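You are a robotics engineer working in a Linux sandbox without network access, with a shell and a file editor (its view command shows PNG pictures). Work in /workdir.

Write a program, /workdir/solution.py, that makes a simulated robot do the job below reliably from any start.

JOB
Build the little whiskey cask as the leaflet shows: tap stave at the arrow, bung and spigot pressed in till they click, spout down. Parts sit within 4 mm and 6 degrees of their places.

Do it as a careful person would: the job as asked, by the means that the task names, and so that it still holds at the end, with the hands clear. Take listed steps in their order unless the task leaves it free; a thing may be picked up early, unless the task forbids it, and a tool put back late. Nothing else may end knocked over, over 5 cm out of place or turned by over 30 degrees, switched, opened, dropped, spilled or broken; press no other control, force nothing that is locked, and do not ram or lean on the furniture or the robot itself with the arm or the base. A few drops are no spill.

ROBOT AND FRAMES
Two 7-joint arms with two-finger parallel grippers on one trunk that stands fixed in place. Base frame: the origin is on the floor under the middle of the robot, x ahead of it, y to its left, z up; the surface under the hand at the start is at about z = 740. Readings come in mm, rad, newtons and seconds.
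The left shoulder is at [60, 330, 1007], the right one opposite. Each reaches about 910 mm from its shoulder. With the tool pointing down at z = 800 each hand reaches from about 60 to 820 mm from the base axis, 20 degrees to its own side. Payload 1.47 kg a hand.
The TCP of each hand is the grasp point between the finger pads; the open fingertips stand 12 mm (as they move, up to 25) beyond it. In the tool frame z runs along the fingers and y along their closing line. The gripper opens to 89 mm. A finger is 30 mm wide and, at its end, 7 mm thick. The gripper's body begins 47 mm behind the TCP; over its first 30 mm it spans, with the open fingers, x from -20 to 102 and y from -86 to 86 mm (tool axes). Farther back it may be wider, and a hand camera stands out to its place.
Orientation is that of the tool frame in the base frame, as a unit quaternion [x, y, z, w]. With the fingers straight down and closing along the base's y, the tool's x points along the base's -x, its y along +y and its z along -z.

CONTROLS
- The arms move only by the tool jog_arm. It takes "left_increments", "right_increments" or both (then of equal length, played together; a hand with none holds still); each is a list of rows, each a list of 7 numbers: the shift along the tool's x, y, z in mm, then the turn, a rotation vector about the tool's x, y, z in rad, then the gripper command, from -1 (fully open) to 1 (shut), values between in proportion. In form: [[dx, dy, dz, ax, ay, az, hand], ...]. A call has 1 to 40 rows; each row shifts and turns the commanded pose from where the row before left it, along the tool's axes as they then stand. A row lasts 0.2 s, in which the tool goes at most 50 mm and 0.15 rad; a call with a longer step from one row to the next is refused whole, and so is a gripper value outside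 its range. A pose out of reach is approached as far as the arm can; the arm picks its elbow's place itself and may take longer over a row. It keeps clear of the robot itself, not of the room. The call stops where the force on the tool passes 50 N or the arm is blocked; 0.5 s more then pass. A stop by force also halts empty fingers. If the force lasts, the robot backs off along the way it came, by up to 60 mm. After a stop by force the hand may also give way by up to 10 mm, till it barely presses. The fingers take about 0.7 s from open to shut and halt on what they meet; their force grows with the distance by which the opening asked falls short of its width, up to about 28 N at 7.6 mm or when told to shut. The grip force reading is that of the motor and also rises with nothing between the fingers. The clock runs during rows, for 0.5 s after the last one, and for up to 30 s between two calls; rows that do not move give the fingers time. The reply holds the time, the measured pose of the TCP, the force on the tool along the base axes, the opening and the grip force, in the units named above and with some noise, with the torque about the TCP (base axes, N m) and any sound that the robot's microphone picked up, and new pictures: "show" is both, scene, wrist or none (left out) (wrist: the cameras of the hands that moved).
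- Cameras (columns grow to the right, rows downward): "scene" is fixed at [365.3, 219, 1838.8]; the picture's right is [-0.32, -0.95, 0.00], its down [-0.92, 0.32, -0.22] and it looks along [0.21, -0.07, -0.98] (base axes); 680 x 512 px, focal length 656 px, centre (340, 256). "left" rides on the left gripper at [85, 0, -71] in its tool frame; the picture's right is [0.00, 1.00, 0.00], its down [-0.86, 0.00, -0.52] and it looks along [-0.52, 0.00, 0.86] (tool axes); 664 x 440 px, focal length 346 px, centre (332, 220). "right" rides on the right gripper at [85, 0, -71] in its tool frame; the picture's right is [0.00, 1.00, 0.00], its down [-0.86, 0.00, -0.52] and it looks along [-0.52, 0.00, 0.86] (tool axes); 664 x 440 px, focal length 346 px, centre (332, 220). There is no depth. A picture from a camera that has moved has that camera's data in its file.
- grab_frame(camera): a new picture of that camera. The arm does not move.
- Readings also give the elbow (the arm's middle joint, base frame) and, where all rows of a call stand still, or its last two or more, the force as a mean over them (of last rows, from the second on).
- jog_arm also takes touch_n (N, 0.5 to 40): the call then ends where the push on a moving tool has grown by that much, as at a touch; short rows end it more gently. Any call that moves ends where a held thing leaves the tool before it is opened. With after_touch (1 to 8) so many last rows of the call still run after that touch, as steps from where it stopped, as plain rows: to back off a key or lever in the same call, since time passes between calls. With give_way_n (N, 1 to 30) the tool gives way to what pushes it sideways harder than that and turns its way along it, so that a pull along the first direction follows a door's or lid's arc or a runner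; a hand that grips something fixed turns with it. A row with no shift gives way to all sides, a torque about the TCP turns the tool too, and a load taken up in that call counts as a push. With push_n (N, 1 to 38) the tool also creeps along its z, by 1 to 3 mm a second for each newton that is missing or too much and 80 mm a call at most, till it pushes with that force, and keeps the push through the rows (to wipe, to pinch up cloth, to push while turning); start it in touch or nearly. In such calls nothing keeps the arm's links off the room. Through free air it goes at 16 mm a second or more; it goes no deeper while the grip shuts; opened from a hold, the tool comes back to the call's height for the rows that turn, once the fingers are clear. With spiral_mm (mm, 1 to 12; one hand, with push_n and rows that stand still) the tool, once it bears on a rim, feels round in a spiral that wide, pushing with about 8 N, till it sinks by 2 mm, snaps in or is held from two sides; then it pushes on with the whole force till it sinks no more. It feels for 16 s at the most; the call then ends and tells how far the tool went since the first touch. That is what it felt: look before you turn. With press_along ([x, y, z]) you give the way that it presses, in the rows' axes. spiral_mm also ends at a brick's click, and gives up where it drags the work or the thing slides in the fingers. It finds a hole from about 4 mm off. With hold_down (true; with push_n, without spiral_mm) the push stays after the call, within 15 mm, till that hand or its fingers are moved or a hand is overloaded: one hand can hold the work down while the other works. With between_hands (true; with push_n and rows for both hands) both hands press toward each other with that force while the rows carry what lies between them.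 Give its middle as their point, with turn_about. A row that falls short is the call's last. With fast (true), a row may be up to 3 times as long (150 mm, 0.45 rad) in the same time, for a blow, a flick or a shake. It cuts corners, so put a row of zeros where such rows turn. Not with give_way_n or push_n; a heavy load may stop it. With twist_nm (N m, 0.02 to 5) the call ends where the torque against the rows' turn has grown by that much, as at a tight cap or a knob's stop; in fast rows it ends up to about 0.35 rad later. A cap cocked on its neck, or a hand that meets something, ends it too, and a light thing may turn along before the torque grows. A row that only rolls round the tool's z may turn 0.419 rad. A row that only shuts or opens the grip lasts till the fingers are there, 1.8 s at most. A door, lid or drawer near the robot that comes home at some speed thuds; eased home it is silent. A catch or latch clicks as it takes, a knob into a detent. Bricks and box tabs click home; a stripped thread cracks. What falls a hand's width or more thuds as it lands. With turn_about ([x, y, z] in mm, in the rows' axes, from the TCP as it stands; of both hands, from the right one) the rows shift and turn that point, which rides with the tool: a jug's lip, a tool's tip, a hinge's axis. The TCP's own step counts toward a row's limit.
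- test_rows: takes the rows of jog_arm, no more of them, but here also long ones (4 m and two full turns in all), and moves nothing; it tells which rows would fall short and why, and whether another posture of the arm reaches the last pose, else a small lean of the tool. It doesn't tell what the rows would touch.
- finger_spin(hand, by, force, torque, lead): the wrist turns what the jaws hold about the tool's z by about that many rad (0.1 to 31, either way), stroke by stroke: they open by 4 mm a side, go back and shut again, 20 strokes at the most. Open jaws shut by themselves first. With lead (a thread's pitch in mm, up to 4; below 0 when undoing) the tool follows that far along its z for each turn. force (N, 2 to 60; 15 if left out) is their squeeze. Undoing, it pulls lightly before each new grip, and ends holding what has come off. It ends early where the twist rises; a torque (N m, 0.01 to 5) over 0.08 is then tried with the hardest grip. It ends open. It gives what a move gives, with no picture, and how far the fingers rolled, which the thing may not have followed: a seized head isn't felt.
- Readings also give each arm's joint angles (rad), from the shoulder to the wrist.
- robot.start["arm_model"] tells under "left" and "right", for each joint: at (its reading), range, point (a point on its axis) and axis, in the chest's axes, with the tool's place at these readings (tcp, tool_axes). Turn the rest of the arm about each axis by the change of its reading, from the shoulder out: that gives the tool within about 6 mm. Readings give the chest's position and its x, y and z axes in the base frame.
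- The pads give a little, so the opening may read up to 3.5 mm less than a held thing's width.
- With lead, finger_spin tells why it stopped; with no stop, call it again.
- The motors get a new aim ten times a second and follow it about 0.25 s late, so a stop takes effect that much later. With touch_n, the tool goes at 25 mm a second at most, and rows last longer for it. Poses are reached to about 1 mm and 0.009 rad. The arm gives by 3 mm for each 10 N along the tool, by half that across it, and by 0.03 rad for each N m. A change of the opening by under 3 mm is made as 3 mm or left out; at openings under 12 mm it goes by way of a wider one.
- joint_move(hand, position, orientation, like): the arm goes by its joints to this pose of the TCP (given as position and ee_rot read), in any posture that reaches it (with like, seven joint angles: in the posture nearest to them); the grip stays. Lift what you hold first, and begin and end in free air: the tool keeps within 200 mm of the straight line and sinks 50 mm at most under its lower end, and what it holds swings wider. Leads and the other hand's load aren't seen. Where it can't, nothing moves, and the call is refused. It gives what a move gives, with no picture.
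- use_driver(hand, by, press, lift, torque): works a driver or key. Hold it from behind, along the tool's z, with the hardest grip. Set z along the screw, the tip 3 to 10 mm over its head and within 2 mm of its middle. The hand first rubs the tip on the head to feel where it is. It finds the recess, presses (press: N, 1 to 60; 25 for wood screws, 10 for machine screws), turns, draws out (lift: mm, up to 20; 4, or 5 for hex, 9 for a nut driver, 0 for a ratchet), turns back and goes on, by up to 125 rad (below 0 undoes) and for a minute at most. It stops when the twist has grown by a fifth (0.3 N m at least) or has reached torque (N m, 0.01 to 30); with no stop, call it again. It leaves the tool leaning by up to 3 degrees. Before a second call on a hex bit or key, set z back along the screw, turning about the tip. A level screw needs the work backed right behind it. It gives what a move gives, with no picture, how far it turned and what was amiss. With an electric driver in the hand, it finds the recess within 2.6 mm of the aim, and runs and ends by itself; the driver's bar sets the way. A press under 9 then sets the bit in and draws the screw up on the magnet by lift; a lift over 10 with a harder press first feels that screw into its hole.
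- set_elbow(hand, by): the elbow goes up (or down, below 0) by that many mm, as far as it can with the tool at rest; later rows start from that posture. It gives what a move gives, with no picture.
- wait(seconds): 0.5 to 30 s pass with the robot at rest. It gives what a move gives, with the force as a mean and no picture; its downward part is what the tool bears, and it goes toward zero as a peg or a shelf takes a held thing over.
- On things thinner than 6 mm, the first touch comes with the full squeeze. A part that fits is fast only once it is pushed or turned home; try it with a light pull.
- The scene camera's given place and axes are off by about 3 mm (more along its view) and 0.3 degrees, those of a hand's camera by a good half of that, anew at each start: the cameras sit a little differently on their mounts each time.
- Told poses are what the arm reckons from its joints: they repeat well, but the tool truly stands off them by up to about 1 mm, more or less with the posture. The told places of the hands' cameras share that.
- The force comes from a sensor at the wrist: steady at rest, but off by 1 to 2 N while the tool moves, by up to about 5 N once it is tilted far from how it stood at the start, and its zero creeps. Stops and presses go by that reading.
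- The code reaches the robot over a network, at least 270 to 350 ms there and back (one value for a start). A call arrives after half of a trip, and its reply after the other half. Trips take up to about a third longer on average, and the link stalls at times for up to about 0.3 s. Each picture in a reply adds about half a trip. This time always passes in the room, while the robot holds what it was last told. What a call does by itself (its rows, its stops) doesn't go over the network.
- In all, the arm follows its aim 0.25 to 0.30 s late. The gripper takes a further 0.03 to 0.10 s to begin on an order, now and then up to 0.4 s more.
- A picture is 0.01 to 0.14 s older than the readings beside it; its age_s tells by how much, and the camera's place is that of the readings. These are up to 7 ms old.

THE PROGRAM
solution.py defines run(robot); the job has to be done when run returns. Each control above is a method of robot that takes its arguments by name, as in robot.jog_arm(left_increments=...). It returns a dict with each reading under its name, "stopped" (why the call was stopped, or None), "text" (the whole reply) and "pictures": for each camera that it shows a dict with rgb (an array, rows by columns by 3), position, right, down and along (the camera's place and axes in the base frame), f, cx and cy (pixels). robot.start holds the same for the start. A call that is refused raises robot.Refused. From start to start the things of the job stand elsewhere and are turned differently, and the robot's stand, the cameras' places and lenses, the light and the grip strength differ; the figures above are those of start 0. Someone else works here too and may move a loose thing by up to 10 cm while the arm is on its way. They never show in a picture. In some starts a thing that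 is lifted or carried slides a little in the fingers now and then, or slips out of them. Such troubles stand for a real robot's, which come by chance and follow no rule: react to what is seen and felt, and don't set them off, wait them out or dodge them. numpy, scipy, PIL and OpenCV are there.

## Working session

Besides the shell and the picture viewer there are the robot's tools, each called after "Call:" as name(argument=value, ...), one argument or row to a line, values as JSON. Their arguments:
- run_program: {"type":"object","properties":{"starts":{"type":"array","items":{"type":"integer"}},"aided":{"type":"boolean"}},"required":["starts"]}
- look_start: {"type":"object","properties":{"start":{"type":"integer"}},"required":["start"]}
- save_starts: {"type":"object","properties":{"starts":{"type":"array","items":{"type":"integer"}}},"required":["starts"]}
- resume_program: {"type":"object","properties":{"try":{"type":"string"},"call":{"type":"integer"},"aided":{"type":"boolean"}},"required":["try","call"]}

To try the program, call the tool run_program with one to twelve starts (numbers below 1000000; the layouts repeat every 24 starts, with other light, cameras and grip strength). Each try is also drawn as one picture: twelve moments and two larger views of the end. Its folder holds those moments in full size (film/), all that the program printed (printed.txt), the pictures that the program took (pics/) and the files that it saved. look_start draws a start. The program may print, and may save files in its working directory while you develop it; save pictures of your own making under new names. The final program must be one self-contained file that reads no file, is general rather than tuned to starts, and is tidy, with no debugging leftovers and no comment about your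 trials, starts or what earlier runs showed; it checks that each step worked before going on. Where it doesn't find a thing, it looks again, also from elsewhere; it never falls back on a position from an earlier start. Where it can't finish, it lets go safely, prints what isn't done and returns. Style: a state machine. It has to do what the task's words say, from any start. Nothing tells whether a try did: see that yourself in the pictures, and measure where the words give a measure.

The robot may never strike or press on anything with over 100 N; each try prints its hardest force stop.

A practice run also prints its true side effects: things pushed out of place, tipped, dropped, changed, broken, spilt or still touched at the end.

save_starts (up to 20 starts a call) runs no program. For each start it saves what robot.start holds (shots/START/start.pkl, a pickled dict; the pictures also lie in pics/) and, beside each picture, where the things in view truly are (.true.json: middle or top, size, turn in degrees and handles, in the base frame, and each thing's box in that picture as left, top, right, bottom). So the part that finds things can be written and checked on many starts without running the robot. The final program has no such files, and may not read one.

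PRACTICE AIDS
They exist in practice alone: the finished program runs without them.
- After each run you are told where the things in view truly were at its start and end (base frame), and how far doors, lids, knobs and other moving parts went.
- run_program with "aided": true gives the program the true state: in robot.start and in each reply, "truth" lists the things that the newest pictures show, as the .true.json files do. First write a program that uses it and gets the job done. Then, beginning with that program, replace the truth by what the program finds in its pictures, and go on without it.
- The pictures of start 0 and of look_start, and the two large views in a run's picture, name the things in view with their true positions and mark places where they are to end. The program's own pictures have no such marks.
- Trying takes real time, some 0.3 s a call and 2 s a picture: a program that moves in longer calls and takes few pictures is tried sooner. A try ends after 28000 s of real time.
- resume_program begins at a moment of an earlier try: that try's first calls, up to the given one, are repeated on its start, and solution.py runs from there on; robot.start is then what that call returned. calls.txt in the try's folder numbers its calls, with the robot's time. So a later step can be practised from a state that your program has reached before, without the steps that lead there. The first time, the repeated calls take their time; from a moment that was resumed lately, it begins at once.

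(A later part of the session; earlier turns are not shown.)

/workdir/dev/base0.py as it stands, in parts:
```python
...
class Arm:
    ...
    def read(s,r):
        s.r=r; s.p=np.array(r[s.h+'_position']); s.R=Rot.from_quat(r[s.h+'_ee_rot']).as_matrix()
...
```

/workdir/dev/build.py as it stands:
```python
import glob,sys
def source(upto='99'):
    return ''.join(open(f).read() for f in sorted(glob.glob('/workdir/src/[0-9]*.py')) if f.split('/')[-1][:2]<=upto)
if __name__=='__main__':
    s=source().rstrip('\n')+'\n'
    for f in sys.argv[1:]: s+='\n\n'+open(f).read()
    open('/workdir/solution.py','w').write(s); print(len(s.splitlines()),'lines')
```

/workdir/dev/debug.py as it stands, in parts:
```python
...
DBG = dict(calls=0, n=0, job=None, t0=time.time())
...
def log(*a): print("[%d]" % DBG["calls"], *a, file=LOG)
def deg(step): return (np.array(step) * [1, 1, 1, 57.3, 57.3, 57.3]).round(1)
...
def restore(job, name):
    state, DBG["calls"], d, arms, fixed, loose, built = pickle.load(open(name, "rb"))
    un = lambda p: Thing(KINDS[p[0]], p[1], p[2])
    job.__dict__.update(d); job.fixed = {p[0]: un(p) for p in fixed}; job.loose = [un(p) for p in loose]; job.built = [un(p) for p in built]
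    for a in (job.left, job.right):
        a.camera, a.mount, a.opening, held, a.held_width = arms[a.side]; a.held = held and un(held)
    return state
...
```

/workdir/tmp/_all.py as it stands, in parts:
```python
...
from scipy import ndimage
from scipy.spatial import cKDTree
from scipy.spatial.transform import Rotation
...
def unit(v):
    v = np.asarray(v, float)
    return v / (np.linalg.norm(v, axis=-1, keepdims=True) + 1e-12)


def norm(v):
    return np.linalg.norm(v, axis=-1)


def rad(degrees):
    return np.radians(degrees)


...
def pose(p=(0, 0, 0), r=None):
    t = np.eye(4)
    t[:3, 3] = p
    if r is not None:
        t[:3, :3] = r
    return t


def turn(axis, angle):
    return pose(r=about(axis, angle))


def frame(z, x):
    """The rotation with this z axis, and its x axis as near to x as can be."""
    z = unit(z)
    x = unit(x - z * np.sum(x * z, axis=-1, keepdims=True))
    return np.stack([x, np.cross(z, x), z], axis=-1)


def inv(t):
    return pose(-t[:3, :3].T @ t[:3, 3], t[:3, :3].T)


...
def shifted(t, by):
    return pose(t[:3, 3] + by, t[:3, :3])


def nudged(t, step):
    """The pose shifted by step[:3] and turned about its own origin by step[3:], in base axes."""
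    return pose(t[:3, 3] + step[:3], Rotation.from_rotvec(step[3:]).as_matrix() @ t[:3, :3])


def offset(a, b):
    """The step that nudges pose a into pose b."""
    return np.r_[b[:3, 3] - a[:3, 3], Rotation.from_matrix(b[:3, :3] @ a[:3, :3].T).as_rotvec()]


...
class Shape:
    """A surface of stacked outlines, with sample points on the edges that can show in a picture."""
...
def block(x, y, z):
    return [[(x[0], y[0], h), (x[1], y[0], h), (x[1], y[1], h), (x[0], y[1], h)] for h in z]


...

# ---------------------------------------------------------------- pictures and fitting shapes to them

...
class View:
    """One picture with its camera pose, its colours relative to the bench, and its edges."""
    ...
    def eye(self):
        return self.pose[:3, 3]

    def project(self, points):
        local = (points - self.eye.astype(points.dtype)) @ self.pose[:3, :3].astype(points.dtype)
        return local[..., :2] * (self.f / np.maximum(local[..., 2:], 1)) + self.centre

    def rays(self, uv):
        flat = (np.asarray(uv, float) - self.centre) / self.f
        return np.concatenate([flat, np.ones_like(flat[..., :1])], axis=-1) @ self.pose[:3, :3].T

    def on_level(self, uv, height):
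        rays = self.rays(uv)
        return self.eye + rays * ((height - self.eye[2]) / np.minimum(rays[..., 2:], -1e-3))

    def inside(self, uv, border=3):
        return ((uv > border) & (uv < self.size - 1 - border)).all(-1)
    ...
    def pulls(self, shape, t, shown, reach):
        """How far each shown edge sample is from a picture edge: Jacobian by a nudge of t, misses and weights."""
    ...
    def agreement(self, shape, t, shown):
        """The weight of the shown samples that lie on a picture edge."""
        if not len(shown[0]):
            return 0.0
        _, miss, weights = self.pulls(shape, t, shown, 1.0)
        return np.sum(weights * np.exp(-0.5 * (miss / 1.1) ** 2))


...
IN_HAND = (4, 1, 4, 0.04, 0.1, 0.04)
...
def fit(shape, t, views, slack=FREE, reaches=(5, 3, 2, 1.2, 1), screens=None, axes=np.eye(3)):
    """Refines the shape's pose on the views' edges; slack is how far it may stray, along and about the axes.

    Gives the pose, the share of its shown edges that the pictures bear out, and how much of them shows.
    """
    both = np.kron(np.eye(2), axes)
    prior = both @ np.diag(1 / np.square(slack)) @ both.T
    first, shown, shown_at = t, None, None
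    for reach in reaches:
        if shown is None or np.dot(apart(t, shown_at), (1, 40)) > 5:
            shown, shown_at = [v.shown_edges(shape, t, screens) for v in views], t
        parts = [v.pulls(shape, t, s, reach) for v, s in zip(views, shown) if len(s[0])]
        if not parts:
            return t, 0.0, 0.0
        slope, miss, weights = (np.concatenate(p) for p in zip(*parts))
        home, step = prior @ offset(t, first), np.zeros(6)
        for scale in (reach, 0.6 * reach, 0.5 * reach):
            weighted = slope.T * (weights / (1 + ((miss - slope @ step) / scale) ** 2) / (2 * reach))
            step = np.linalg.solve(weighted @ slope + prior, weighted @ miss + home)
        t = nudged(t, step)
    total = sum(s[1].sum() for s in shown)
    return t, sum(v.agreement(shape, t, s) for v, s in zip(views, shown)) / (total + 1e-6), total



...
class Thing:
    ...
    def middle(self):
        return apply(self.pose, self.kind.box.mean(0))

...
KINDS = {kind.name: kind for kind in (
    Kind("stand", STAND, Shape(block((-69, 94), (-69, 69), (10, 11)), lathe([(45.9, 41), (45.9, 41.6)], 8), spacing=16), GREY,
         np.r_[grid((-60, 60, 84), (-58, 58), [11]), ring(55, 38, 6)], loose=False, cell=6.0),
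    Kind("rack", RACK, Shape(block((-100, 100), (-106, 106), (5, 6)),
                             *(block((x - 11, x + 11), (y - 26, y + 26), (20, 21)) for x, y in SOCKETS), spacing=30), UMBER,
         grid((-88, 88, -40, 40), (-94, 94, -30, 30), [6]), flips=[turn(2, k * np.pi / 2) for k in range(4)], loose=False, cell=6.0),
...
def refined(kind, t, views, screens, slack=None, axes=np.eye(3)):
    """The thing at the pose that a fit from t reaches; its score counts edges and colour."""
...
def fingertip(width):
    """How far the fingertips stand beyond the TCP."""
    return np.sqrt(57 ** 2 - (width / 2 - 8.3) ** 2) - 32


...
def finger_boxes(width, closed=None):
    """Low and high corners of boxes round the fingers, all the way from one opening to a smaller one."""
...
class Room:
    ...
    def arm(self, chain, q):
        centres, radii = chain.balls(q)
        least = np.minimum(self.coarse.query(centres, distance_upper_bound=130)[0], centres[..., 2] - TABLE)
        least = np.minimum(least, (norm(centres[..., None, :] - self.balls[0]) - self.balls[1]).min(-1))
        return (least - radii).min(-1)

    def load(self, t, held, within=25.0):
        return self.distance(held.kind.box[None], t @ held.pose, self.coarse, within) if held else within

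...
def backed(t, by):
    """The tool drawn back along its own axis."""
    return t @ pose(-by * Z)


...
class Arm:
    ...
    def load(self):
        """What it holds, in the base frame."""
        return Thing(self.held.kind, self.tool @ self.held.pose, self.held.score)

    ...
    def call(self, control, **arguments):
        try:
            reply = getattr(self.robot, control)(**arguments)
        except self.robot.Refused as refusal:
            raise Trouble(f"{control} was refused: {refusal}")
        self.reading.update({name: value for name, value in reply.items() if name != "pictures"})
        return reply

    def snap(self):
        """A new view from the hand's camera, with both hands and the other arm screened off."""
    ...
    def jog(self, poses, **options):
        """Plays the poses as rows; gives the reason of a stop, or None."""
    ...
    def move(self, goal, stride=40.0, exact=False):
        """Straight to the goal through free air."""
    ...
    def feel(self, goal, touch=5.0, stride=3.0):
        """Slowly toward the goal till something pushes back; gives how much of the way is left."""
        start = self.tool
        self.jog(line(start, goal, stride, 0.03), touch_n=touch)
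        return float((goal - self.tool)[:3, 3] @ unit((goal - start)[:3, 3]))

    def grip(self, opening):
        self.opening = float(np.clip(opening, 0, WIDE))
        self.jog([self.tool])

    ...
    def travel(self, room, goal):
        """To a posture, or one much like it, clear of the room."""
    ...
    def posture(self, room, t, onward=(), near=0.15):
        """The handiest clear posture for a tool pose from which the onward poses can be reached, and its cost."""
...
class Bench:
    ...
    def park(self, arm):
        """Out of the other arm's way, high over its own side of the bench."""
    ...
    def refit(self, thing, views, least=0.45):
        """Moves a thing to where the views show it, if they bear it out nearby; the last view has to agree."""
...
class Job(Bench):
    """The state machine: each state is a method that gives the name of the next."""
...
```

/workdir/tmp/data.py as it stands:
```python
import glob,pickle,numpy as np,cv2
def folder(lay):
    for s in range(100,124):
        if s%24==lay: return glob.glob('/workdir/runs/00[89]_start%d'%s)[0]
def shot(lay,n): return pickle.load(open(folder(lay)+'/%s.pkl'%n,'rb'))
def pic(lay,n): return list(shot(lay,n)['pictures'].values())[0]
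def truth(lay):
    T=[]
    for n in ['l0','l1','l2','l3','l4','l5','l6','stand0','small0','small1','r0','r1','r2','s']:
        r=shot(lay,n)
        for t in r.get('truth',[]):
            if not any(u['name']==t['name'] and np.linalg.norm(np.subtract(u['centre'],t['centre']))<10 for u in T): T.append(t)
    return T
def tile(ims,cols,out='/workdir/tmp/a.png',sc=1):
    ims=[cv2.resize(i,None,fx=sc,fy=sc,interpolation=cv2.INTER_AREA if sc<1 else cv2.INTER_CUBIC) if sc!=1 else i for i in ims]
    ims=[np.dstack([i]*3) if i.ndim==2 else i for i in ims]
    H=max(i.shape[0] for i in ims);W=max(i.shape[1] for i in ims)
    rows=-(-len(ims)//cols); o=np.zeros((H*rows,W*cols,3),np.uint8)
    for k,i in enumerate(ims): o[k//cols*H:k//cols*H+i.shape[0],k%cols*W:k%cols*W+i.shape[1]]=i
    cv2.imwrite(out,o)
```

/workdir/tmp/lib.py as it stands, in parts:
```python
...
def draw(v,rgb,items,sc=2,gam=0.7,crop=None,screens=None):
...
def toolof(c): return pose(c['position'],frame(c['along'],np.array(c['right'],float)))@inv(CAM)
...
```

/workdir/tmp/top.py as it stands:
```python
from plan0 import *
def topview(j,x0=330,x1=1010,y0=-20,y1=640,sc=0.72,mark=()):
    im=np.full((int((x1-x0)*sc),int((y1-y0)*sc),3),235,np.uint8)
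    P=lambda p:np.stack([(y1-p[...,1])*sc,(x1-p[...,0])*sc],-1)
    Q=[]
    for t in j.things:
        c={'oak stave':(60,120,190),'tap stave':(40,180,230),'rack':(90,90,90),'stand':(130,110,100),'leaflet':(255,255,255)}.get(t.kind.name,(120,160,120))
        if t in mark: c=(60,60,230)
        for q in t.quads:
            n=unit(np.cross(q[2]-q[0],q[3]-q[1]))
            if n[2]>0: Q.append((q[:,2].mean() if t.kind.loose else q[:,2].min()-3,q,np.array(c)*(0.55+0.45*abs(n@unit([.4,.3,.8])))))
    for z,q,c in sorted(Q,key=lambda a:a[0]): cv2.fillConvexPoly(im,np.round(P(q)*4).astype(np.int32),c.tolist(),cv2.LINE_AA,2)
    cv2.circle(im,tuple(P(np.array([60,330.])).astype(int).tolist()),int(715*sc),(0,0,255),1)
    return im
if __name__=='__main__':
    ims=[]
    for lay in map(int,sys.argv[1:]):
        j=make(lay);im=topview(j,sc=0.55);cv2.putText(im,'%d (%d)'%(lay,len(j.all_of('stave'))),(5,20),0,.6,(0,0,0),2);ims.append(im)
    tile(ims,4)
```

View /workdir/tmp/b.png

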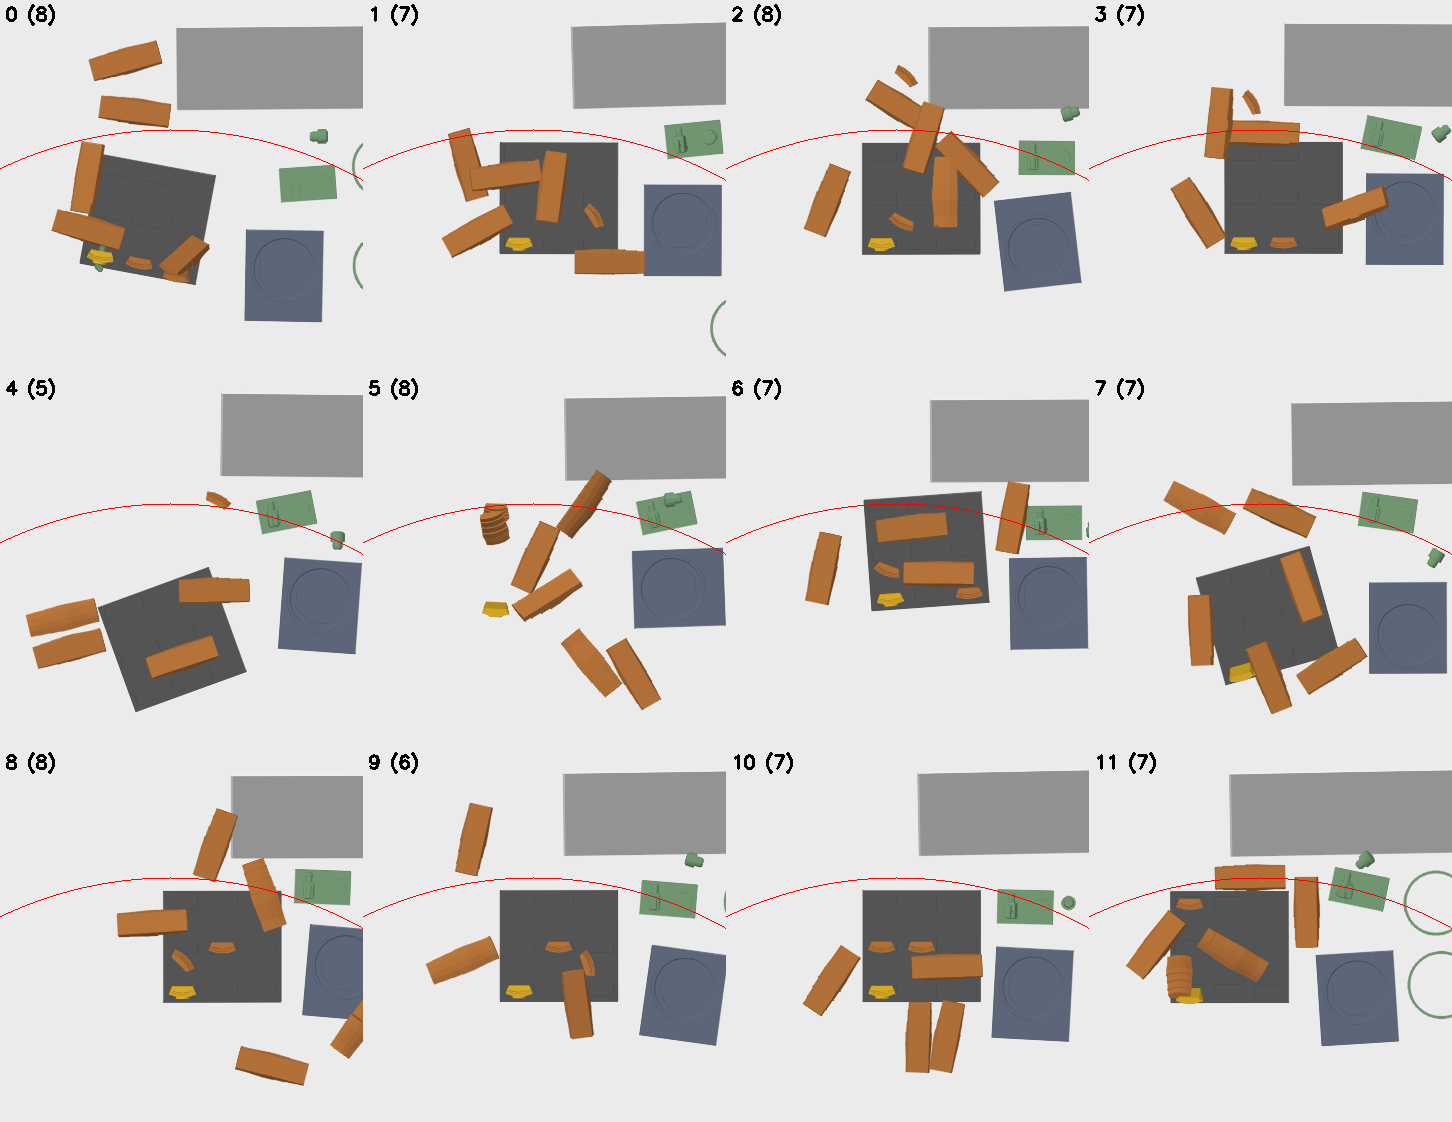

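View /workdir/tmp/a.png

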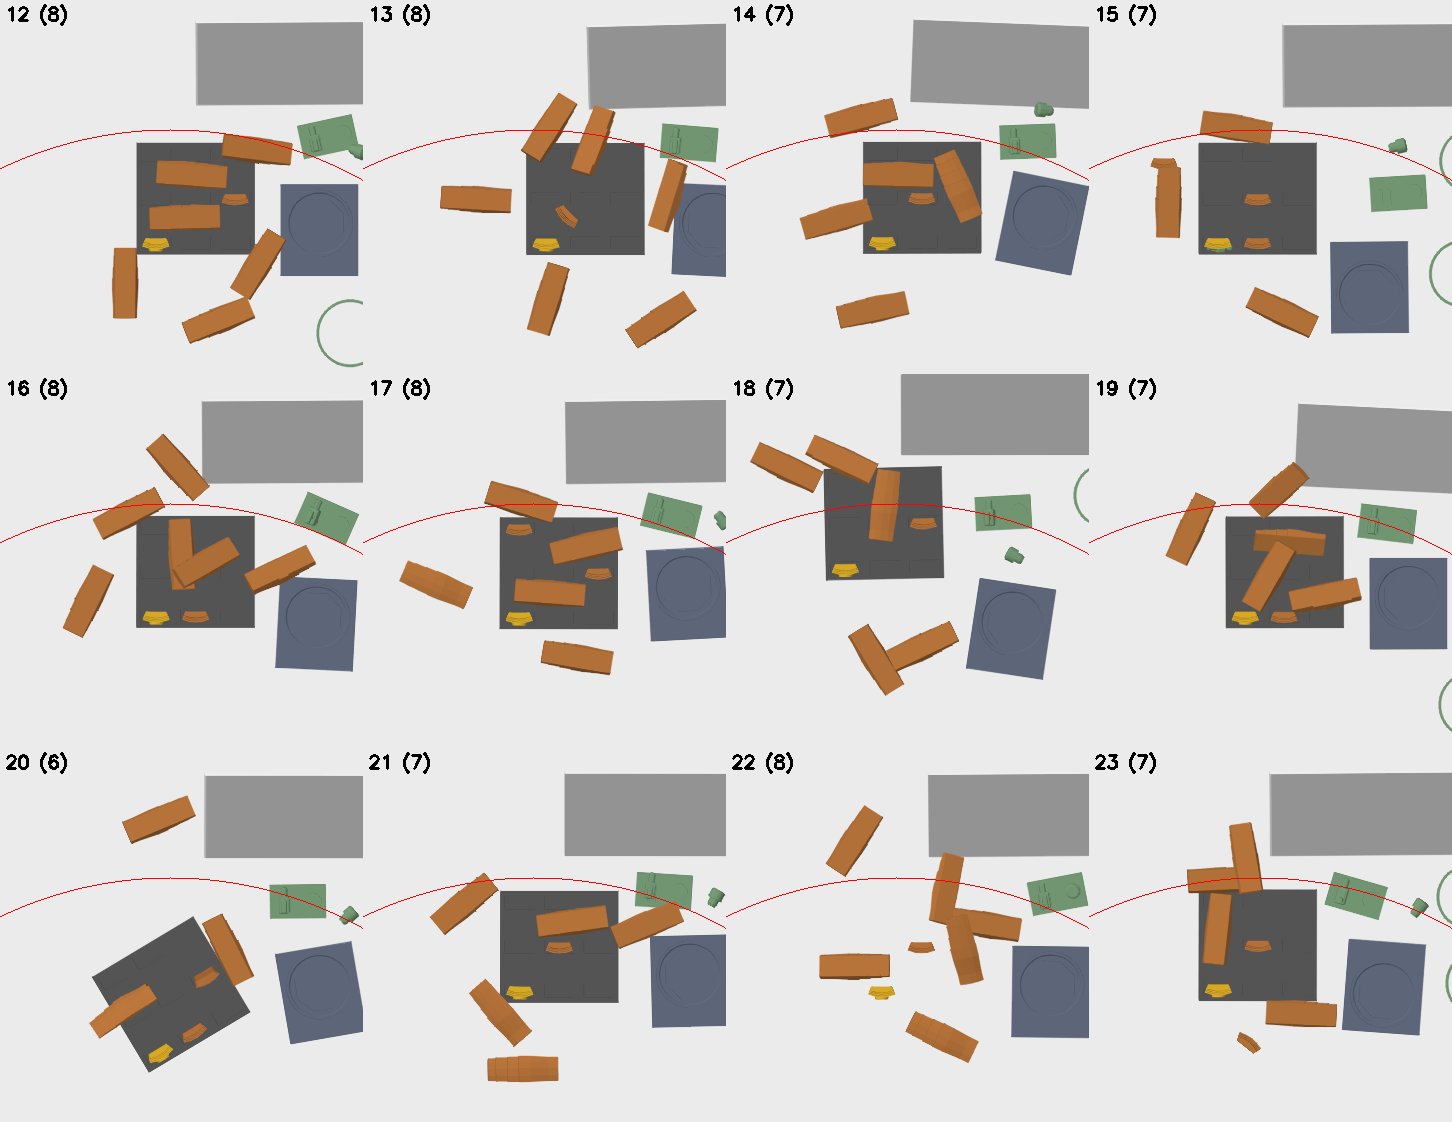

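```bash
cd /workdir; pkill -f plan0.py; cat > dev/exp1.py <<'E'
def run(robot):
    job = Job(robot); restore(job, "/workdir/runs/011_start0/state037.pkl"); DBG["calls"]=0
    a = job.left; rng = np.random.default_rng(0)
    job.park(job.right)
    q,_ = a.posture(job.room(a), pose((520,200,960), frame(-Z, X))); a.travel(job.room(a), q)
    robot.wait(seconds=1); a.call("wait", seconds=0.5)
    cmd = a.tool
    for size in [0.5]*5+[2]*5+[10]*4+[35]*4:
        d = unit(rng.normal(size=3))*size
        new = shifted(cmd, d); step = inv(cmd) @ new; cmd = new
        a.call("jog_arm", left_increments=[[*map(float, step[:3,3]),0,0,0,-1]]); e1 = offset(cmd, a.tool)
        a.call("wait", seconds=0.5); e2 = offset(cmd, a.tool)
        a.call("wait", seconds=1.0); e3 = offset(cmd, a.tool)
        log("MOVE", size, d.round(1), deg(e1), deg(e2), deg(e3))
    # press and drag
    for target, rot, shift in (((809,396), 0.8, (-20,0,0)), ((900,414), 0.0, (-35,20,0))):
        st = min(job.loose, key=lambda t: norm(t.middle[:2]-target))
        room = job.room(a, [st])
        y = st.pose[:3,2]*(1,1,0); out = unit(np.cross(y, Z)); out *= np.sign(out[0])
        top = st.pose[:3,3]*(1,1,0) + Z*757 + out*8
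        tilt = rad(35 if rot else 48)
        z = np.sin(tilt)*out - np.cos(tilt)*Z
        R = frame(z, Z)
        w = 56
        tool = pose(top, R) @ pose((16,0,-fingertip(w)))
        log("tool", tool[:3,3], R[:,0])
        above = shifted(backed(tool, 20), 20*Z)
        q, c = a.posture(room, above, [tool]); log("posture", q, c)
        if q is None: continue
        a.travel(job.room(a), q); a.grip(w); v = a.snap(); job.refit(st, [v], 0.3)
        a.move(shifted(tool, 8*Z), stride=10)
        a.feel(shifted(tool, -6*Z), touch=3, stride=1.5)
        a.snap()
        t0 = a.tool; mid = st.middle
        poses = [shifted(pose(mid) @ turn(2, rot*k/15) @ pose(-mid) @ t0, np.array(shift)*k/15) for k in range(1,16)]
        try: a.jog(poses, push_n=5, press_along=(t0[:3,:3].T @ -Z).tolist())
        except Trouble as e: log(e)
        a.snap()
        a.move(shifted(backed(a.tool, 20), 25*Z), stride=10)
        st.pose = shifted(pose(mid) @ turn(2, rot) @ pose(-mid) @ st.pose, shift)
        job.refit(st, [a.snap()], 0.3)
        a.move(shifted(a.tool, (-70,0,80)))
E
python3 dev/build.py dev/debug.py dev/exp1.py
```

```text
1831 lines
```

Call:
run_program(
  starts=[0],
)

```text
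start 0: the program ran to its end; ended at 125 s after 81 calls; force stops 0; side effects: none; picture: runs/012_start0/film.png
truly, at the start (base frame, mm): cask stand middle [509.0, 125.0, 761.0], turned -91.0 degrees; tap stave middle [542.0, 460.0, 808.0], turned -101.0 degrees; oak stave middle [531.0, 389.0, 808.0], turned -100.0 degrees; oak stave middle [509.0, 321.0, 808.0], turned -100.0 degrees; oak stave middle [688.0, 483.0, 749.0], turned -99.0 degrees; oak stave middle [593.0, 482.0, 754.0], turned 163.0 degrees; oak stave middle [541.0, 308.0, 799.0], turned -119.0 degrees; oak stave middle [900.0, 415.0, 748.0], turned -165.0 degrees; oak stave middle [808.0, 397.0, 748.0], turned 172.0 degrees; iron hoop middle [528.0, -62.0, 746.0], turned 90.0 degrees; copper hoop middle [708.0, -57.0, 746.0], turned -86.0 degrees; brass hoop middle [516.0, -211.0, 746.0], turned 112.0 degrees; cask head middle [774.0, -216.0, 754.0], turned 81.0 degrees; bung middle [763.0, 63.0, 752.0], turned 91.0 degrees; brass spigot middle [676.0, 107.0, 773.0], turned -86.0 degrees; finial middle [570.0, -355.0, 759.0], turned -90.0 degrees
truly, at the end (base frame, mm): cask stand middle [509.0, 125.0, 761.0], turned -91.0 degrees; oak stave middle [531.0, 389.0, 808.0], turned -100.0 degrees; oak stave middle [509.0, 321.0, 808.0], turned -100.0 degrees; oak stave middle [688.0, 483.0, 749.0], turned -99.0 degrees; oak stave middle [541.0, 308.0, 799.0], turned -119.0 degrees; oak stave middle [862.0, 434.0, 748.0], turned -165.0 degrees; oak stave middle [791.0, 398.0, 748.0], turned -142.0 degrees; iron hoop middle [528.0, -62.0, 746.0], turned 90.0 degrees; copper hoop middle [708.0, -57.0, 746.0], turned -86.0 degrees; brass hoop middle [516.0, -211.0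, 746.0], turned 112.0 degrees; cask head middle [774.0, -216.0, 754.0], turned 81.0 degrees; bung middle [763.0, 63.0, 752.0], turned 91.0 degrees; brass spigot middle [676.0, 107.0, 773.0], turned -86.0 degrees; stave holder middle [612.0, 374.0, 750.0], turned -100.0 degrees; finial middle [570.0, -425.0, 759.0], turned -90.0 degrees; finial middle [570.0, -355.0, 759.0], turned -90.0 degrees
```

```bash
cd /workdir; f=$(ls -d runs/*_start0 | tail -1); grep MOVE $f/log.txt; sed -n '/tool/,$p' $f/log.txt | cut -c1-330; ls $f
```

```text
[6] MOVE 0.5 [ 0.1 -0.1  0.5] [ 0.  -0.1  0.5  0.   0.   0. ] [-0.1 -0.1  0.4  0.   0.   0. ] [-0.1 -0.1  0.4  0.   0.   0. ]
[9] MOVE 0.5 [ 0.1 -0.4  0.3] [-0.2  0.3  0.1  0.   0.   0. ] [-0.2  0.3  0.1  0.   0.   0. ] [-0.2  0.3  0.1  0.   0.   0. ]
[12] MOVE 0.5 [ 0.4  0.3 -0.2] [ 0.6 -0.1  0.3  0.   0.   0.1] [ 0.6 -0.1  0.3  0.   0.   0. ] [ 0.6 -0.1  0.3  0.   0.   0. ]
[15] MOVE 0.5 [-0.4 -0.2  0. ] [1.  0.2 0.3 0.  0.  0. ] [1.  0.2 0.3 0.  0.  0. ] [1.  0.2 0.3 0.  0.  0. ]
[18] MOVE 0.5 [-0.4 -0.  -0.2] [0.2 0.5 0.8 0.  0.  0. ] [0.2 0.5 0.8 0.  0.  0. ] [0.2 0.5 0.8 0.  0.  0. ]
[21] MOVE 2 [-1.5 -1.1 -0.7] [-0.   0.2 -0.3  0.   0.   0.1] [ 0.1  0.  -0.3  0.   0.   0. ] [-0.   0.  -0.3  0.   0.   0. ]
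[24] MOVE 2 [ 0.7  1.8 -0.2] [0.  0.5 0.1 0.  0.  0.1] [0.  0.3 0.1 0.  0.  0. ] [0.  0.3 0.1 0.  0.  0. ]
[27] MOVE 2 [ 1.8 -0.9  0.5] [0.5 0.3 0.1 0.  0.  0. ] [0.5 0.3 0.1 0.  0.  0. ] [0.5 0.3 0.1 0.  0.  0. ]
[30] MOVE 2 [ 1.5  0.2 -1.3] [-0.2 -0.2  0.3  0.   0.   0. ] [-0.3 -0.2  0.4  0.   0.   0. ] [-0.3 -0.2  0.3  0.   0.   0. ]
[33] MOVE 2 [-1.8 -0.9  0.4] [ 0.2 -0.1  0.   0.   0.   0. ] [0.3 0.1 0.1 0.  0.  0. ] [0.3 0.1 0.1 0.  0.  0. ]
[36] MOVE 10 [-9.7 -2.  -1.5] [ 0.2 -0.1  0.5  0.   0.   0. ] [0.3 0.  0.5 0.  0.  0. ] [0.3 0.  0.5 0.  0.  0. ]
[39] MOVE 10 [7.9 3.1 5.2] [ 0.  -0.1  0.5  0.   0.   0.1] [-0.2 -0.1  0.5  0.   0.   0. ] [-0.2 -0.1  0.5  0.   0.   0. ]
[42] MOVE 10 [-6.4 -1.3  7.6] [-0.2  0.3 -0.2  0.   0.   0. ] [ 0.3  0.3 -0.1  0.   0.   0. ] [0.3 0.3 0.  0.  0.  0. ]
[45] MOVE 10 [ 6.  -5.1  6.1] [0.1 0.1 0.5 0.  0.  0.1] [-0.2  0.3  0.1  0.   0.   0.1] [-0.2  0.3  0.1  0.   0.   0.1]
[48] MOVE 35 [29.8 17.3  5.9] [ 0.2  0.   0.1 -0.   0.1 -0. ] [-0.1  0.   0.1  0.   0.   0. ] [-0.1  0.   0.1  0.   0.   0. ]
[51] MOVE 35 [-4.5 20.7 27.9] [0.1 0.3 0.6 0.  0.  0. ] [0.1 0.2 0.5 0.  0.  0. ] [0.1 0.2 0.5 0.  0.  0. ]
[54] MOVE 35 [27.9 20.4  5.5] [ 0.7 -0.4 -0.1 -0.   0.1 -0. ] [ 0.3 -0.3 -0.1  0.   0.   0. ] [ 0.3 -0.3 -0.1  0.   0.   0. ]
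[57] MOVE 35 [-30.8  -0.1  16.7] [ 0.  -0.6  0.8  0.   0.   0. ] [ 0.3 -0.1 -0.3  0.   0.   0. ] [ 0.3 -0.1 -0.3  0.   0.   0. ]
[57] tool [817.47 395.42 783.78] [ 0.81 -0.11  0.57]
[57] posture [ 0.27  0.91 -0.48  1.43  1.13  0.45 -1.01] 1.0521431783389321
[58]    l jog_ 10  [807.1 395.6 821.6] w 88.8 F [0.4 0.1 0.3] t 90.8
[59]    l jog_ 1  [806.3 397.  820.6] w 55.9 F [0.4 0.1 0. ] t 92.3
[60] refit oak stave True 0.58 [808.1 397.2 747. ] tilt 89.0 [-0.7  0.6 -0.2  1.7  2.4  0. ]
[61]    l jog_ 4  [818.5 395.4 793.1] w 55.9 F [0.3 0.3 0. ] t 94.8
[62]    l jog_ 11 T [818.4 395.6 782.3] w 55.9 F [0.2 0.3 0.4] t 97.8 STOP stopped in row 11 (left hand): the force on the tool changed by as much as was asked; the commanded pose now lies on the row's line, as far along as the tool got
[62] feel left 4.6
[64]    l jog_ 15  [799.9 403.2 782.2] w 55.9 F [ 1.4 -0.1  5.3] t 102.2
[66]    l jog_ 5  [788.3 396.  819. ] w 55.9 F [0.5 0.2 0.3] t 104.5
[67] refit oak stave True 0.65 [790.4 397.8 747.1] tilt 90.6 [ 2.3  0.6  0.1 -4.4  3.1 -0.1]
[68]    l jog_ 3  [718.9 396.  898.6] w 55.9 F [0.4 0.4 0. ] t 106.6
[68] tool [902.75 414.69 783.27] [0.65 0.17 0.74]
[68] posture [ 0.03  1.13 -0.22  1.14 -0.18  0.07  0.46] 2.108611611943228
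[69]    l join 0  [860.6 408.7 887. ] w 55.9 F [0.8 0.5 0.6] t 108.8
[70]    l join 0  [888.6 410.6 817.3] w 55.9 F [0.8 0.3 0.5] t 110.1
[71]    l jog_ 1  [888.  411.  816.6] w 55.9 F [0.4 0.3 0.2] t 111.2
[72] refit oak stave True 0.59 [899.4 414.4 747.7] tilt 89.2 [-0.7  0.4  1.4  0.9  0.7  0.2]
[73]    l jog_ 3  [904.3 415.6 793.1] w 55.9 F [0.2 0.2 0.4] t 113.3
[74]    l jog_ 11 T [902.5 415.1 781.8] w 55.9 F [0.1 0.3 1.2] t 116.3 STOP stopped in row 11 (left hand): the force on the tool changed by as much as was asked; the commanded pose now lies on the row's line, as far along as the tool got
[74] feel left 4.5
[76]    l jog_ 15  [869.  434.8 781.5] w 55.9 F [ 2.4 -0.2  4.1] t 120.7
[78]    l jog_ 5  [852.5 431.6 814.1] w 55.9 F [0.5 0.5 0.2] t 123.1
[79] refit oak stave True 0.53 [860.6 437.1 747.2] tilt 83.1 [ -3.8   2.7  -0.6  19.1  14.6 176.1]
[80]    l jog_ 3  [782.5 430.8 893.4] w 55.9 F [ 0.4 -0.2 -0.2] t 125.2
calls.txt
d060_refit.jpg
d067_refit.jpg
d072_refit.jpg
d079_refit.jpg
film
film.png
log.txt
pics
printed.txt
solution.py
v060.pkl
v063.pkl
v065.pkl
v067.pkl
v072.pkl
v075.pkl
v077.pkl
v079.pkl
```

```bash
cd /workdir
cd tmp; export OMP_NUM_THREADS=1; python3 -m cProfile -s cumtime plan0.py 12 2>&1 | head -50 | cut -c1-150; python3 - <<'E'
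from data import *
for l in (5,22,4): print(l,[ (t['name'],t['centre']) for t in truth(l) if 'stave' in t['name']])
E
```

```text
12 t1.9 t1.7 e5.2@45 t1.8 e4.9@60 t4.2 e7.2@60 t3.2 STUCK [([531.0, 171.0, 748.0], 87), ([615.0, 305.0, 754.0], 90), ([738.0, 174.0, 753.0], 103)] 58s
         12611046 function calls (12591724 primitive calls) in 58.539 seconds

   Ordered by: cumulative time

   ncalls  tottime  percall  cumtime  percall filename:lineno(function)
    398/1    0.003    0.000   58.541   58.541 {built-in method builtins.exec}
        1    0.006    0.006   58.541   58.541 plan0.py:1(<module>)
       49    0.004    0.000   57.767    1.179 _all.py:1598(plan_stave)
       49    0.041    0.001   52.741    1.076 _all.py:1219(best_grasp)
        9    0.031    0.003   50.126    5.570 _all.py:1578(choose_stave)
    16861    7.420    0.000   42.647    0.003 _all.py:891(distance)
     1034    0.094    0.000   42.461    0.041 _all.py:1180(fitted_in)
    13990    0.683    0.000   41.977    0.003 _all.py:899(fingers)
    16976    9.624    0.001   34.480    0.002 _all.py:872(box_distance)
   466776   24.870    0.000   24.870    0.000 {method 'reduce' of 'numpy.ufunc' objects}
    37559    0.023    0.000   23.063    0.001 {method 'max' of 'numpy.ndarray' objects}
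    37559    0.011    0.000   23.040    0.001 _methods.py:41(_amax)
     1109    0.044    0.000    6.505    0.006 _all.py:1109(posture)
       62    0.000    0.000    5.925    0.096 _all.py:1603(<lambda>)
       38    0.010    0.000    5.790    0.152 _all.py:1629(plan_set_down)
       49    0.031    0.001    3.394    0.069 _all.py:1328(room)
     5208    0.230    0.000    2.888    0.001 _all.py:784(follow)
       49    1.937    0.040    2.880    0.059 _all.py:887(__init__)
     3217    0.655    0.000    2.321    0.001 _all.py:799(postures)
     3413    1.609    0.000    2.204    0.001 _all.py:905(arm)
     2756    0.020    0.000    1.707    0.001 _all.py:902(body)
    44437    0.480    0.000    1.614    0.000 numeric.py:1556(cross)
    19613    0.357    0.000    1.477    0.000 _all.py:82(offset)
   165258    0.552    0.000    1.356    0.000 _linalg.py:2623(norm)
    71098    1.305    0.000    1.320    0.000 _all.py:69(apply)
   122228    0.105    0.000    1.267    0.000 _all.py:26(norm)
       92    0.041    0.000    1.109    0.012 _all.py:1270(stave_grasps)
    22713    0.364    0.000    1.069    0.000 _all.py:762(links)
    15387    0.037    0.000    1.066    0.000 _all.py:1155(pinch)
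   133369    0.273    0.000    1.024    0.000 numeric.py:1482(moveaxis)
       57    0.002    0.000    0.956    0.017 __init__.py:1(<module>)
51626/48450    0.017    0.000    0.802    0.000 {built-in method builtins.min}
   172885    0.672    0.000    0.751    0.000 _all.py:34(about)
    32461    0.067    0.000    0.742    0.000 fromnumeric.py:69(_wrapreduction)
   181704    0.079    0.000    0.702    0.000 _all.py:765(<genexpr>)
      164    0.242    0.001    0.648    0.004 _all.py:507(thinned)
   266847    0.399    0.000    0.627    0.000 numeric.py:1420(normalize_axis_tuple)
    10265    0.047    0.000    0.598    0.000 _all.py:58(frame)
       66    0.119    0.002    0.579    0.009 _all.py:498(surface_points)
    19675    0.271    0.000    0.544    0.000 numeric.py:2373(isclose)
     3581    0.030    0.000    0.530    0.000 _all.py:927(line)
       49    0.128    0.003    0.514    0.010 _all.py:1615(free_spots)
    492/1    0.002    0.000    0.414    0.414 <frozen importlib._bootstrap>:1349(_find_and_load)
    491/1    0.001    0.000    0.414    0.414 <frozen importlib._bootstrap>:1304(_find_and_load_unlocked)
5 [('tap stave', [578.0, 397.0, 808.0]), ('oak stave', [463.0, 147.0, 748.0]), ('oak stave', [483.0, 223.0, 748.0]), ('oak stave', [727.0, 399.0, 807.0]), ('oak stave', [676.0, 325.0, 769.0]), ('oak stave', [606.0, 304.0, 767.0]), ('oak stave', [754.0, 397.0, 809.0]), ('oak stave', [771.0, 235.0, 764.0]), ('stave holder', [667.0, 325.0, 750.0])]
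22 [('tap stave', [566.0, 357.0, 808.0]), ('oak stave', [486.0, 247.0, 748.0]), ('oak stave', [644.0, 207.0, 771.0]), ('oak stave', [614.0, 406.0, 750.0]), ('oak stave', [648.0, 285.0, 808.0]), ('oak stave', [690.0, 168.0, 751.0]), ('oak stave', [842.0, 407.0, 748.0]), ('oak stave', [754.0, 240.0, 757.0]), ('stave holder', [650.0, 285.0, 750.0])]
4 [('tap stave', [423.0, 366.0, 808.0]), ('oak stave', [400.0, 262.0, 749.0]), ('oak stave', [404.0, 187.0, 755.0]), ('oak stave', [510.0, 514.0, 748.0]), ('oak stave', [493.0, 309.0, 754.0]), ('oak stave', [615.0, 251.0, 754.0]), ('oak stave', [566.0, 526.0, 748.0]), ('oak stave', [780.0, 243.0, 802.0]), ('stave holder', [526.0, 327.0, 750.0])]
```

```bash
cd /workdir/tmp; python3 - <<'E'
from data import *
print([t for t in truth(0) if 'stave' in t['name']][:3])
d='/workdir/runs/011_start0/'
tile([cv2.imread(d+n) for n in ('d093_load.jpg','d102_refit.jpg')],1)
E
```

```text
[{'name': 'tap stave', 'centre': [543.0, 460.0, 808.0], 'size': [45.0, 125.0, 20.0], 'yaw': -101.0, 'tilt': 90, 'foot_top_z': [746.0, 871.0]}, {'name': 'oak stave', 'centre': [531.0, 389.0, 808.0], 'size': [45.0, 17.0, 125.0], 'yaw': -100.0, 'tilt': 0, 'foot_top_z': [746.0, 871.0]}, {'name': 'oak stave', 'centre': [509.0, 321.0, 808.0], 'size': [45.0, 17.0, 125.0], 'yaw': -100.0, 'tilt': 10, 'foot_top_z': [745.0, 871.0]}]
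```

View /workdir/tmp/a.png

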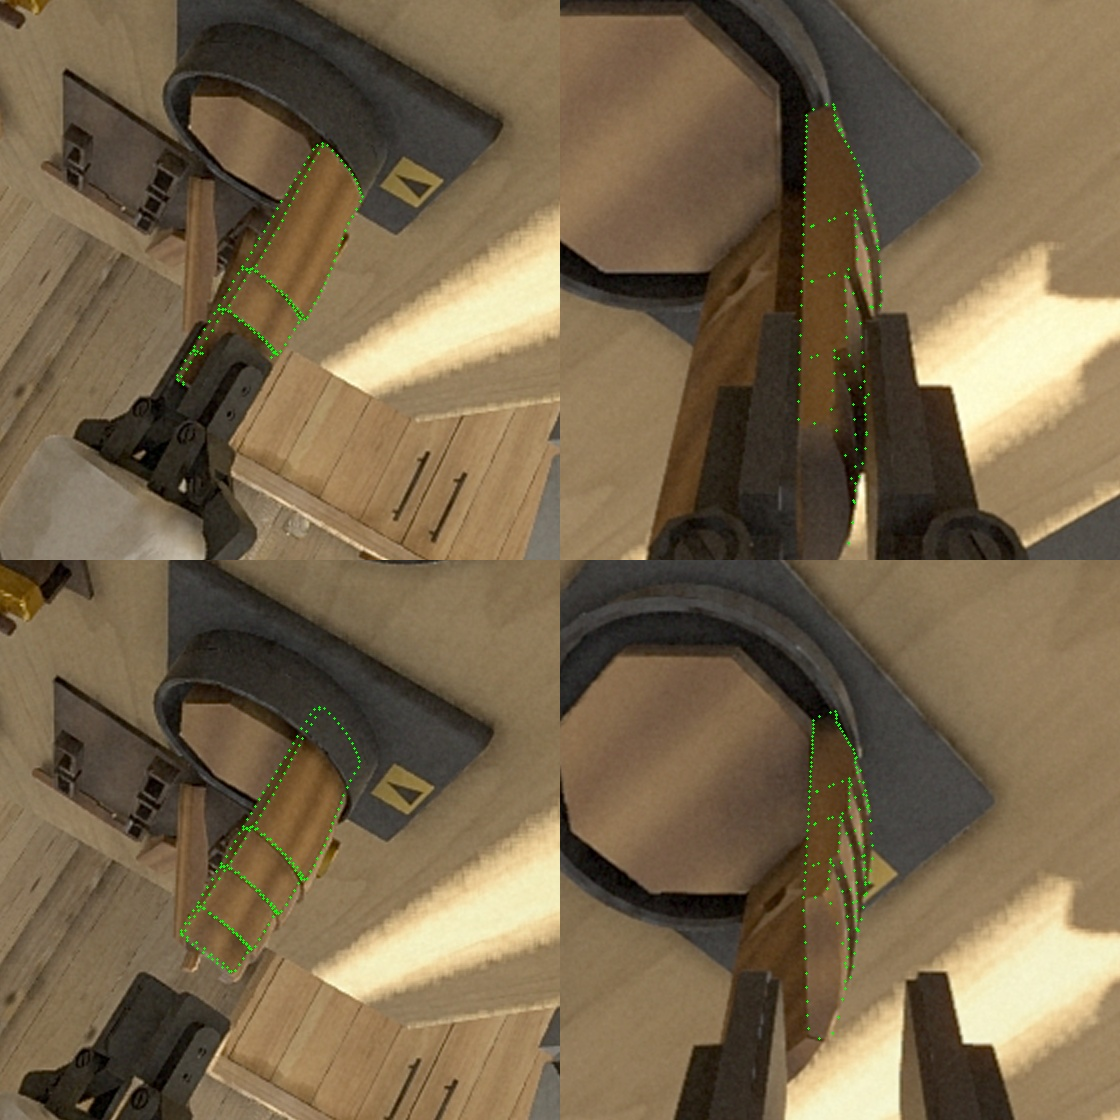

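```bash
cd /workdir; cp -r src src_v1; python3 - <<'E'
def sub(f,a,b):
    s=open(f).read(); assert s.count(a)==1,(f,a[:60],s.count(a)); open(f,'w').write(s.replace(a,b))
# ---- fit with per-view leeway
sub('src/20_view.py','''        parts = [v.pulls(shape, t, s, reach) for v, s in zip(views, shown) if len(s[0])]
        if not parts:
            return t, 0.0, 0.0
        slope, miss, weights = (np.concatenate(p) for p in zip(*parts))
        home, step = prior @ offset(t, first), np.zeros(6)
        for scale in (reach, 0.6 * reach, 0.5 * reach):
            weighted = slope.T * (weights / (1 + ((miss - slope @ step) / scale) ** 2) / (2 * reach))
            step = np.linalg.solve(weighted @ slope + prior, weighted @ miss + home)
        t = nudged(t, step)
    total = sum(s[1].sum() for s in shown)
    return t, sum(v.agreement(shape, t, s) for v, s in zip(views, shown)) / (total + 1e-6), total

''','''        parts = [(v, *v.pulls(shape, t, s, reach)) for v, s in zip(views, shown) if len(s[0])]
        if not parts:
            return t, 0.0, 0.0
        # Each view may be off by itself, most of all in how far away the thing seems.
        own = block_diag(*(slope[:, :3] @ v.doubt(t[:3, 3]) for v, slope, _, _ in parts))
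        slope, miss, weights = (np.concatenate(p) for p in list(zip(*parts))[1:])
        slope, stiffness = np.c_[slope, own], block_diag(prior, np.eye(own.shape[1]))
        step = np.zeros(len(stiffness))
        home = stiffness @ np.r_[offset(t, first), step[6:]]
        for scale in (reach, 0.6 * reach, 0.5 * reach):
            weighted = slope.T * (weights / (1 + ((miss - slope @ step) / scale) ** 2) / (2 * reach))
            step = np.linalg.solve(weighted @ slope + stiffness, weighted @ miss + home)
        t = nudged(t, step[:6])
    total = sum(s[1].sum() for s in shown)
    return t, sum(v.agreement(shape, t, s) for v, s in zip(views, shown)) / (total + 1e-6), total
''')
sub('src/20_view.py','''    def project(self, points):''','''    def doubt(self, point):
        """The axes of the error with which this view alone places a thing."""
        distance = norm(point - self.eye)
        return frame(point - self.eye, self.pose[:3, 0]) * distance * (0.0012, 0.0012, 0.015)

    def project(self, points):''')
sub('src/00_head.py','from scipy.spatial import cKDTree','from scipy.linalg import block_diag\nfrom scipy.spatial import cKDTree')
sub('src/20_view.py','''    def on_level(self, uv, height):
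        rays = self.rays(uv)
        return self.eye + rays * ((height - self.eye[2]) / np.minimum(rays[..., 2:], -1e-3))

''','')
sub('src/20_view.py','''    def rays(self, uv):
        flat = (np.asarray(uv, float) - self.centre) / self.f
        return np.concatenate([flat, np.ones_like(flat[..., :1])], axis=-1) @ self.pose[:3, :3].T

''','')
E
cat > tmp/inh.py <<'E'
from lib import *
import _all
def view(d,n):
    r=pickle.load(open('/workdir/runs/%s/v%03d.pkl'%(d,n),'rb'));rgb=cv2.imdecode(r['png'],1);t=r['told']
    f=r.get('f') or F[r['side']]
    v=View(dict(position=t[:3,3],along=t[:3,2],right=t[:3,0],rgb=rgb,f=f,cx=332,cy=220),screens=[r['screens']]);v.pose=r['pose'];v.rgb=rgb;v.r=r;return v
if __name__=='__main__':
  for d,st,sets in (('011_start0',0,[(52,55,56,61,62),(84,87,88,92,93),(147,149,150,155,156),(115,119,120,124,125),(178,182,183,187,188)]),('011_start1',1,[(51,53,54,59,60),(82,85,86,91,92)])):
    S=pickle.load(open('/workdir/shots/%d/start.pkl'%st,'rb'));F={s:S['pictures'][s]['f'] for s in('left','right')}
    for s in sets:
        V=[view(d,n) for n in s];name,h=V[0].r['held'];k=KINDS[name]
        for vs in (V[:1],V[1:3],V[3:],V[1:2],V[4:]):
            tool=[v for v in V if v.r['side']=='left' and v.r['told'] is not None and (v is vs[-1] or V.index(v)==V.index(vs[-1])+1)][0].r['tool']
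            th=refined(k,tool@h,vs,np.zeros((0,4,3)),IN_HAND,tool[:3,:3]);print(s[0],len(vs),vs[0].r['side'][0],'%.2f'%th.score,(offset(h,inv(tool)@th.pose)*[1,1,1,57,57,57]).round(1))
E
cd tmp; python3 inh.py
```

```text
52 1 l 0.68 [-1.6 -0.7  2.   0.1  0.7 -0.6]
52 2 r 0.69 [-0.8 -0.9  0.1  0.2  0.6 -0.3]
52 2 r 0.65 [-0.5 -1.   0.1  0.6  0.3 -0.6]
52 1 r 0.65 [-1.3 -0.7 -0.2  0.3  0.2 -0.8]
52 1 l 0.66 [-1.  -1.   1.8  0.6  0.2 -0.6]
84 1 l 0.69 [-1.4 -1.3  1.6  1.   0.6  0. ]
84 2 r 0.65 [-0.2 -1.6 -0.7  0.9  0.1  0.9]
84 2 r 0.70 [ 0.3 -1.7 -1.2  1.   0.   0.8]
84 1 r 0.63 [ 1.6 -0.3 -0.4  0.3  0.8  0.7]
84 1 l 0.67 [-1.  -1.5  0.6  1.   0.3  0.2]
147 1 l 0.64 [-2.9 -0.8  2.   0.3  0.1  0.1]
147 2 r 0.64 [-1.  -1.2 -1.   0.3 -0.5  1.1]
147 2 r 0.73 [-0.9 -1.4 -0.8  0.6 -0.6  0.7]
147 1 r 0.65 [-0.9 -0.1 -0.8 -0.6 -0.6  0.1]
147 1 l 0.67 [-1.9 -1.4  0.1  0.6 -0.5  0.8]
115 1 l 0.68 [ 0.5 -1.  -0.   0.5  0.5 -0.2]
115 2 r 0.62 [ 0.7 -1.  -0.9  0.7  0.2 -0.1]
115 2 r 0.57 [ 0.7 -1.  -1.4  0.6 -0.3 -0.1]
115 1 r 0.69 [ 0.5 -0.2 -2.4 -0.1 -0.5 -0.4]
115 1 l 0.68 [ 0.2 -1.   0.4  0.9  0.   0.1]
178 1 l 0.62 [ 1.6 -0.9  0.9 -0.3 -0.8 -1. ]
178 2 r 0.68 [ 1.3 -0.9  1.5  0.1 -1.1 -0.4]
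178 2 r 0.64 [ 1.1 -0.9  1.5  0.1 -0.8 -0.4]
178 1 r 0.63 [ 0.8 -0.6  2.2  0.8 -1.8 -0.7]
178 1 l 0.68 [ 1.5 -0.9  1.   0.1 -0.7 -0.4]
51 1 l 0.65 [-0.3  0.3  0.8 -0.1 -0.8  0.4]
51 2 r 0.62 [ 0.4 -0.  -0.1  0.1 -0.8  1.1]
51 2 r 0.59 [ 0.4 -0.1 -0.1  0.4 -1.1  0.5]
51 1 r 0.58 [ 0.5 -0.3 -0.1  0.1  0.4  0.8]
51 1 l 0.62 [-0.4  0.   0.9  0.3 -0.9  0.5]
82 1 l 0.64 [-2.4  0.1  1.6 -0.  -0.5  1.4]
82 2 r 0.68 [-1.5  0.   1.3  0.2 -0.4  0.6]
82 2 r 0.68 [-1.1 -0.3  1.2  0.5 -0.3  1.1]
82 1 r 0.76 [-1.1  0.   1.5 -0.4 -0.1 -0.7]
82 1 l 0.61 [-1.1 -0.3  1.   0.5 -0.1  1.2]
```

```bash
cd /workdir/tmp; cat > fg.py <<'E'
from lib import *
ims=[]
for lay,n in ((0,'l1'),(3,'r1')):
    r=shot(lay,n);side,c=list(r['pictures'].items())[0];print(r.keys())
    v=View(c);tool=toolof(c)
    S=Shape(*[block(*b.T) for b in finger_boxes(88.8)],spacing=3)
    im=draw(v,c['rgb'],[(S,tool)],sc=4,gam=.55)
    ims+= [im[200*4:380*4,130*4:300*4],im[200*4:380*4,364*4:534*4]]
tile(ims,2)
E
python3 fg.py
```

```text
dict_keys(['stopped', 'text', 'taken', 'truth', 'pictures', 'readings'])
dict_keys(['stopped', 'text', 'taken', 'truth', 'pictures', 'readings'])
```

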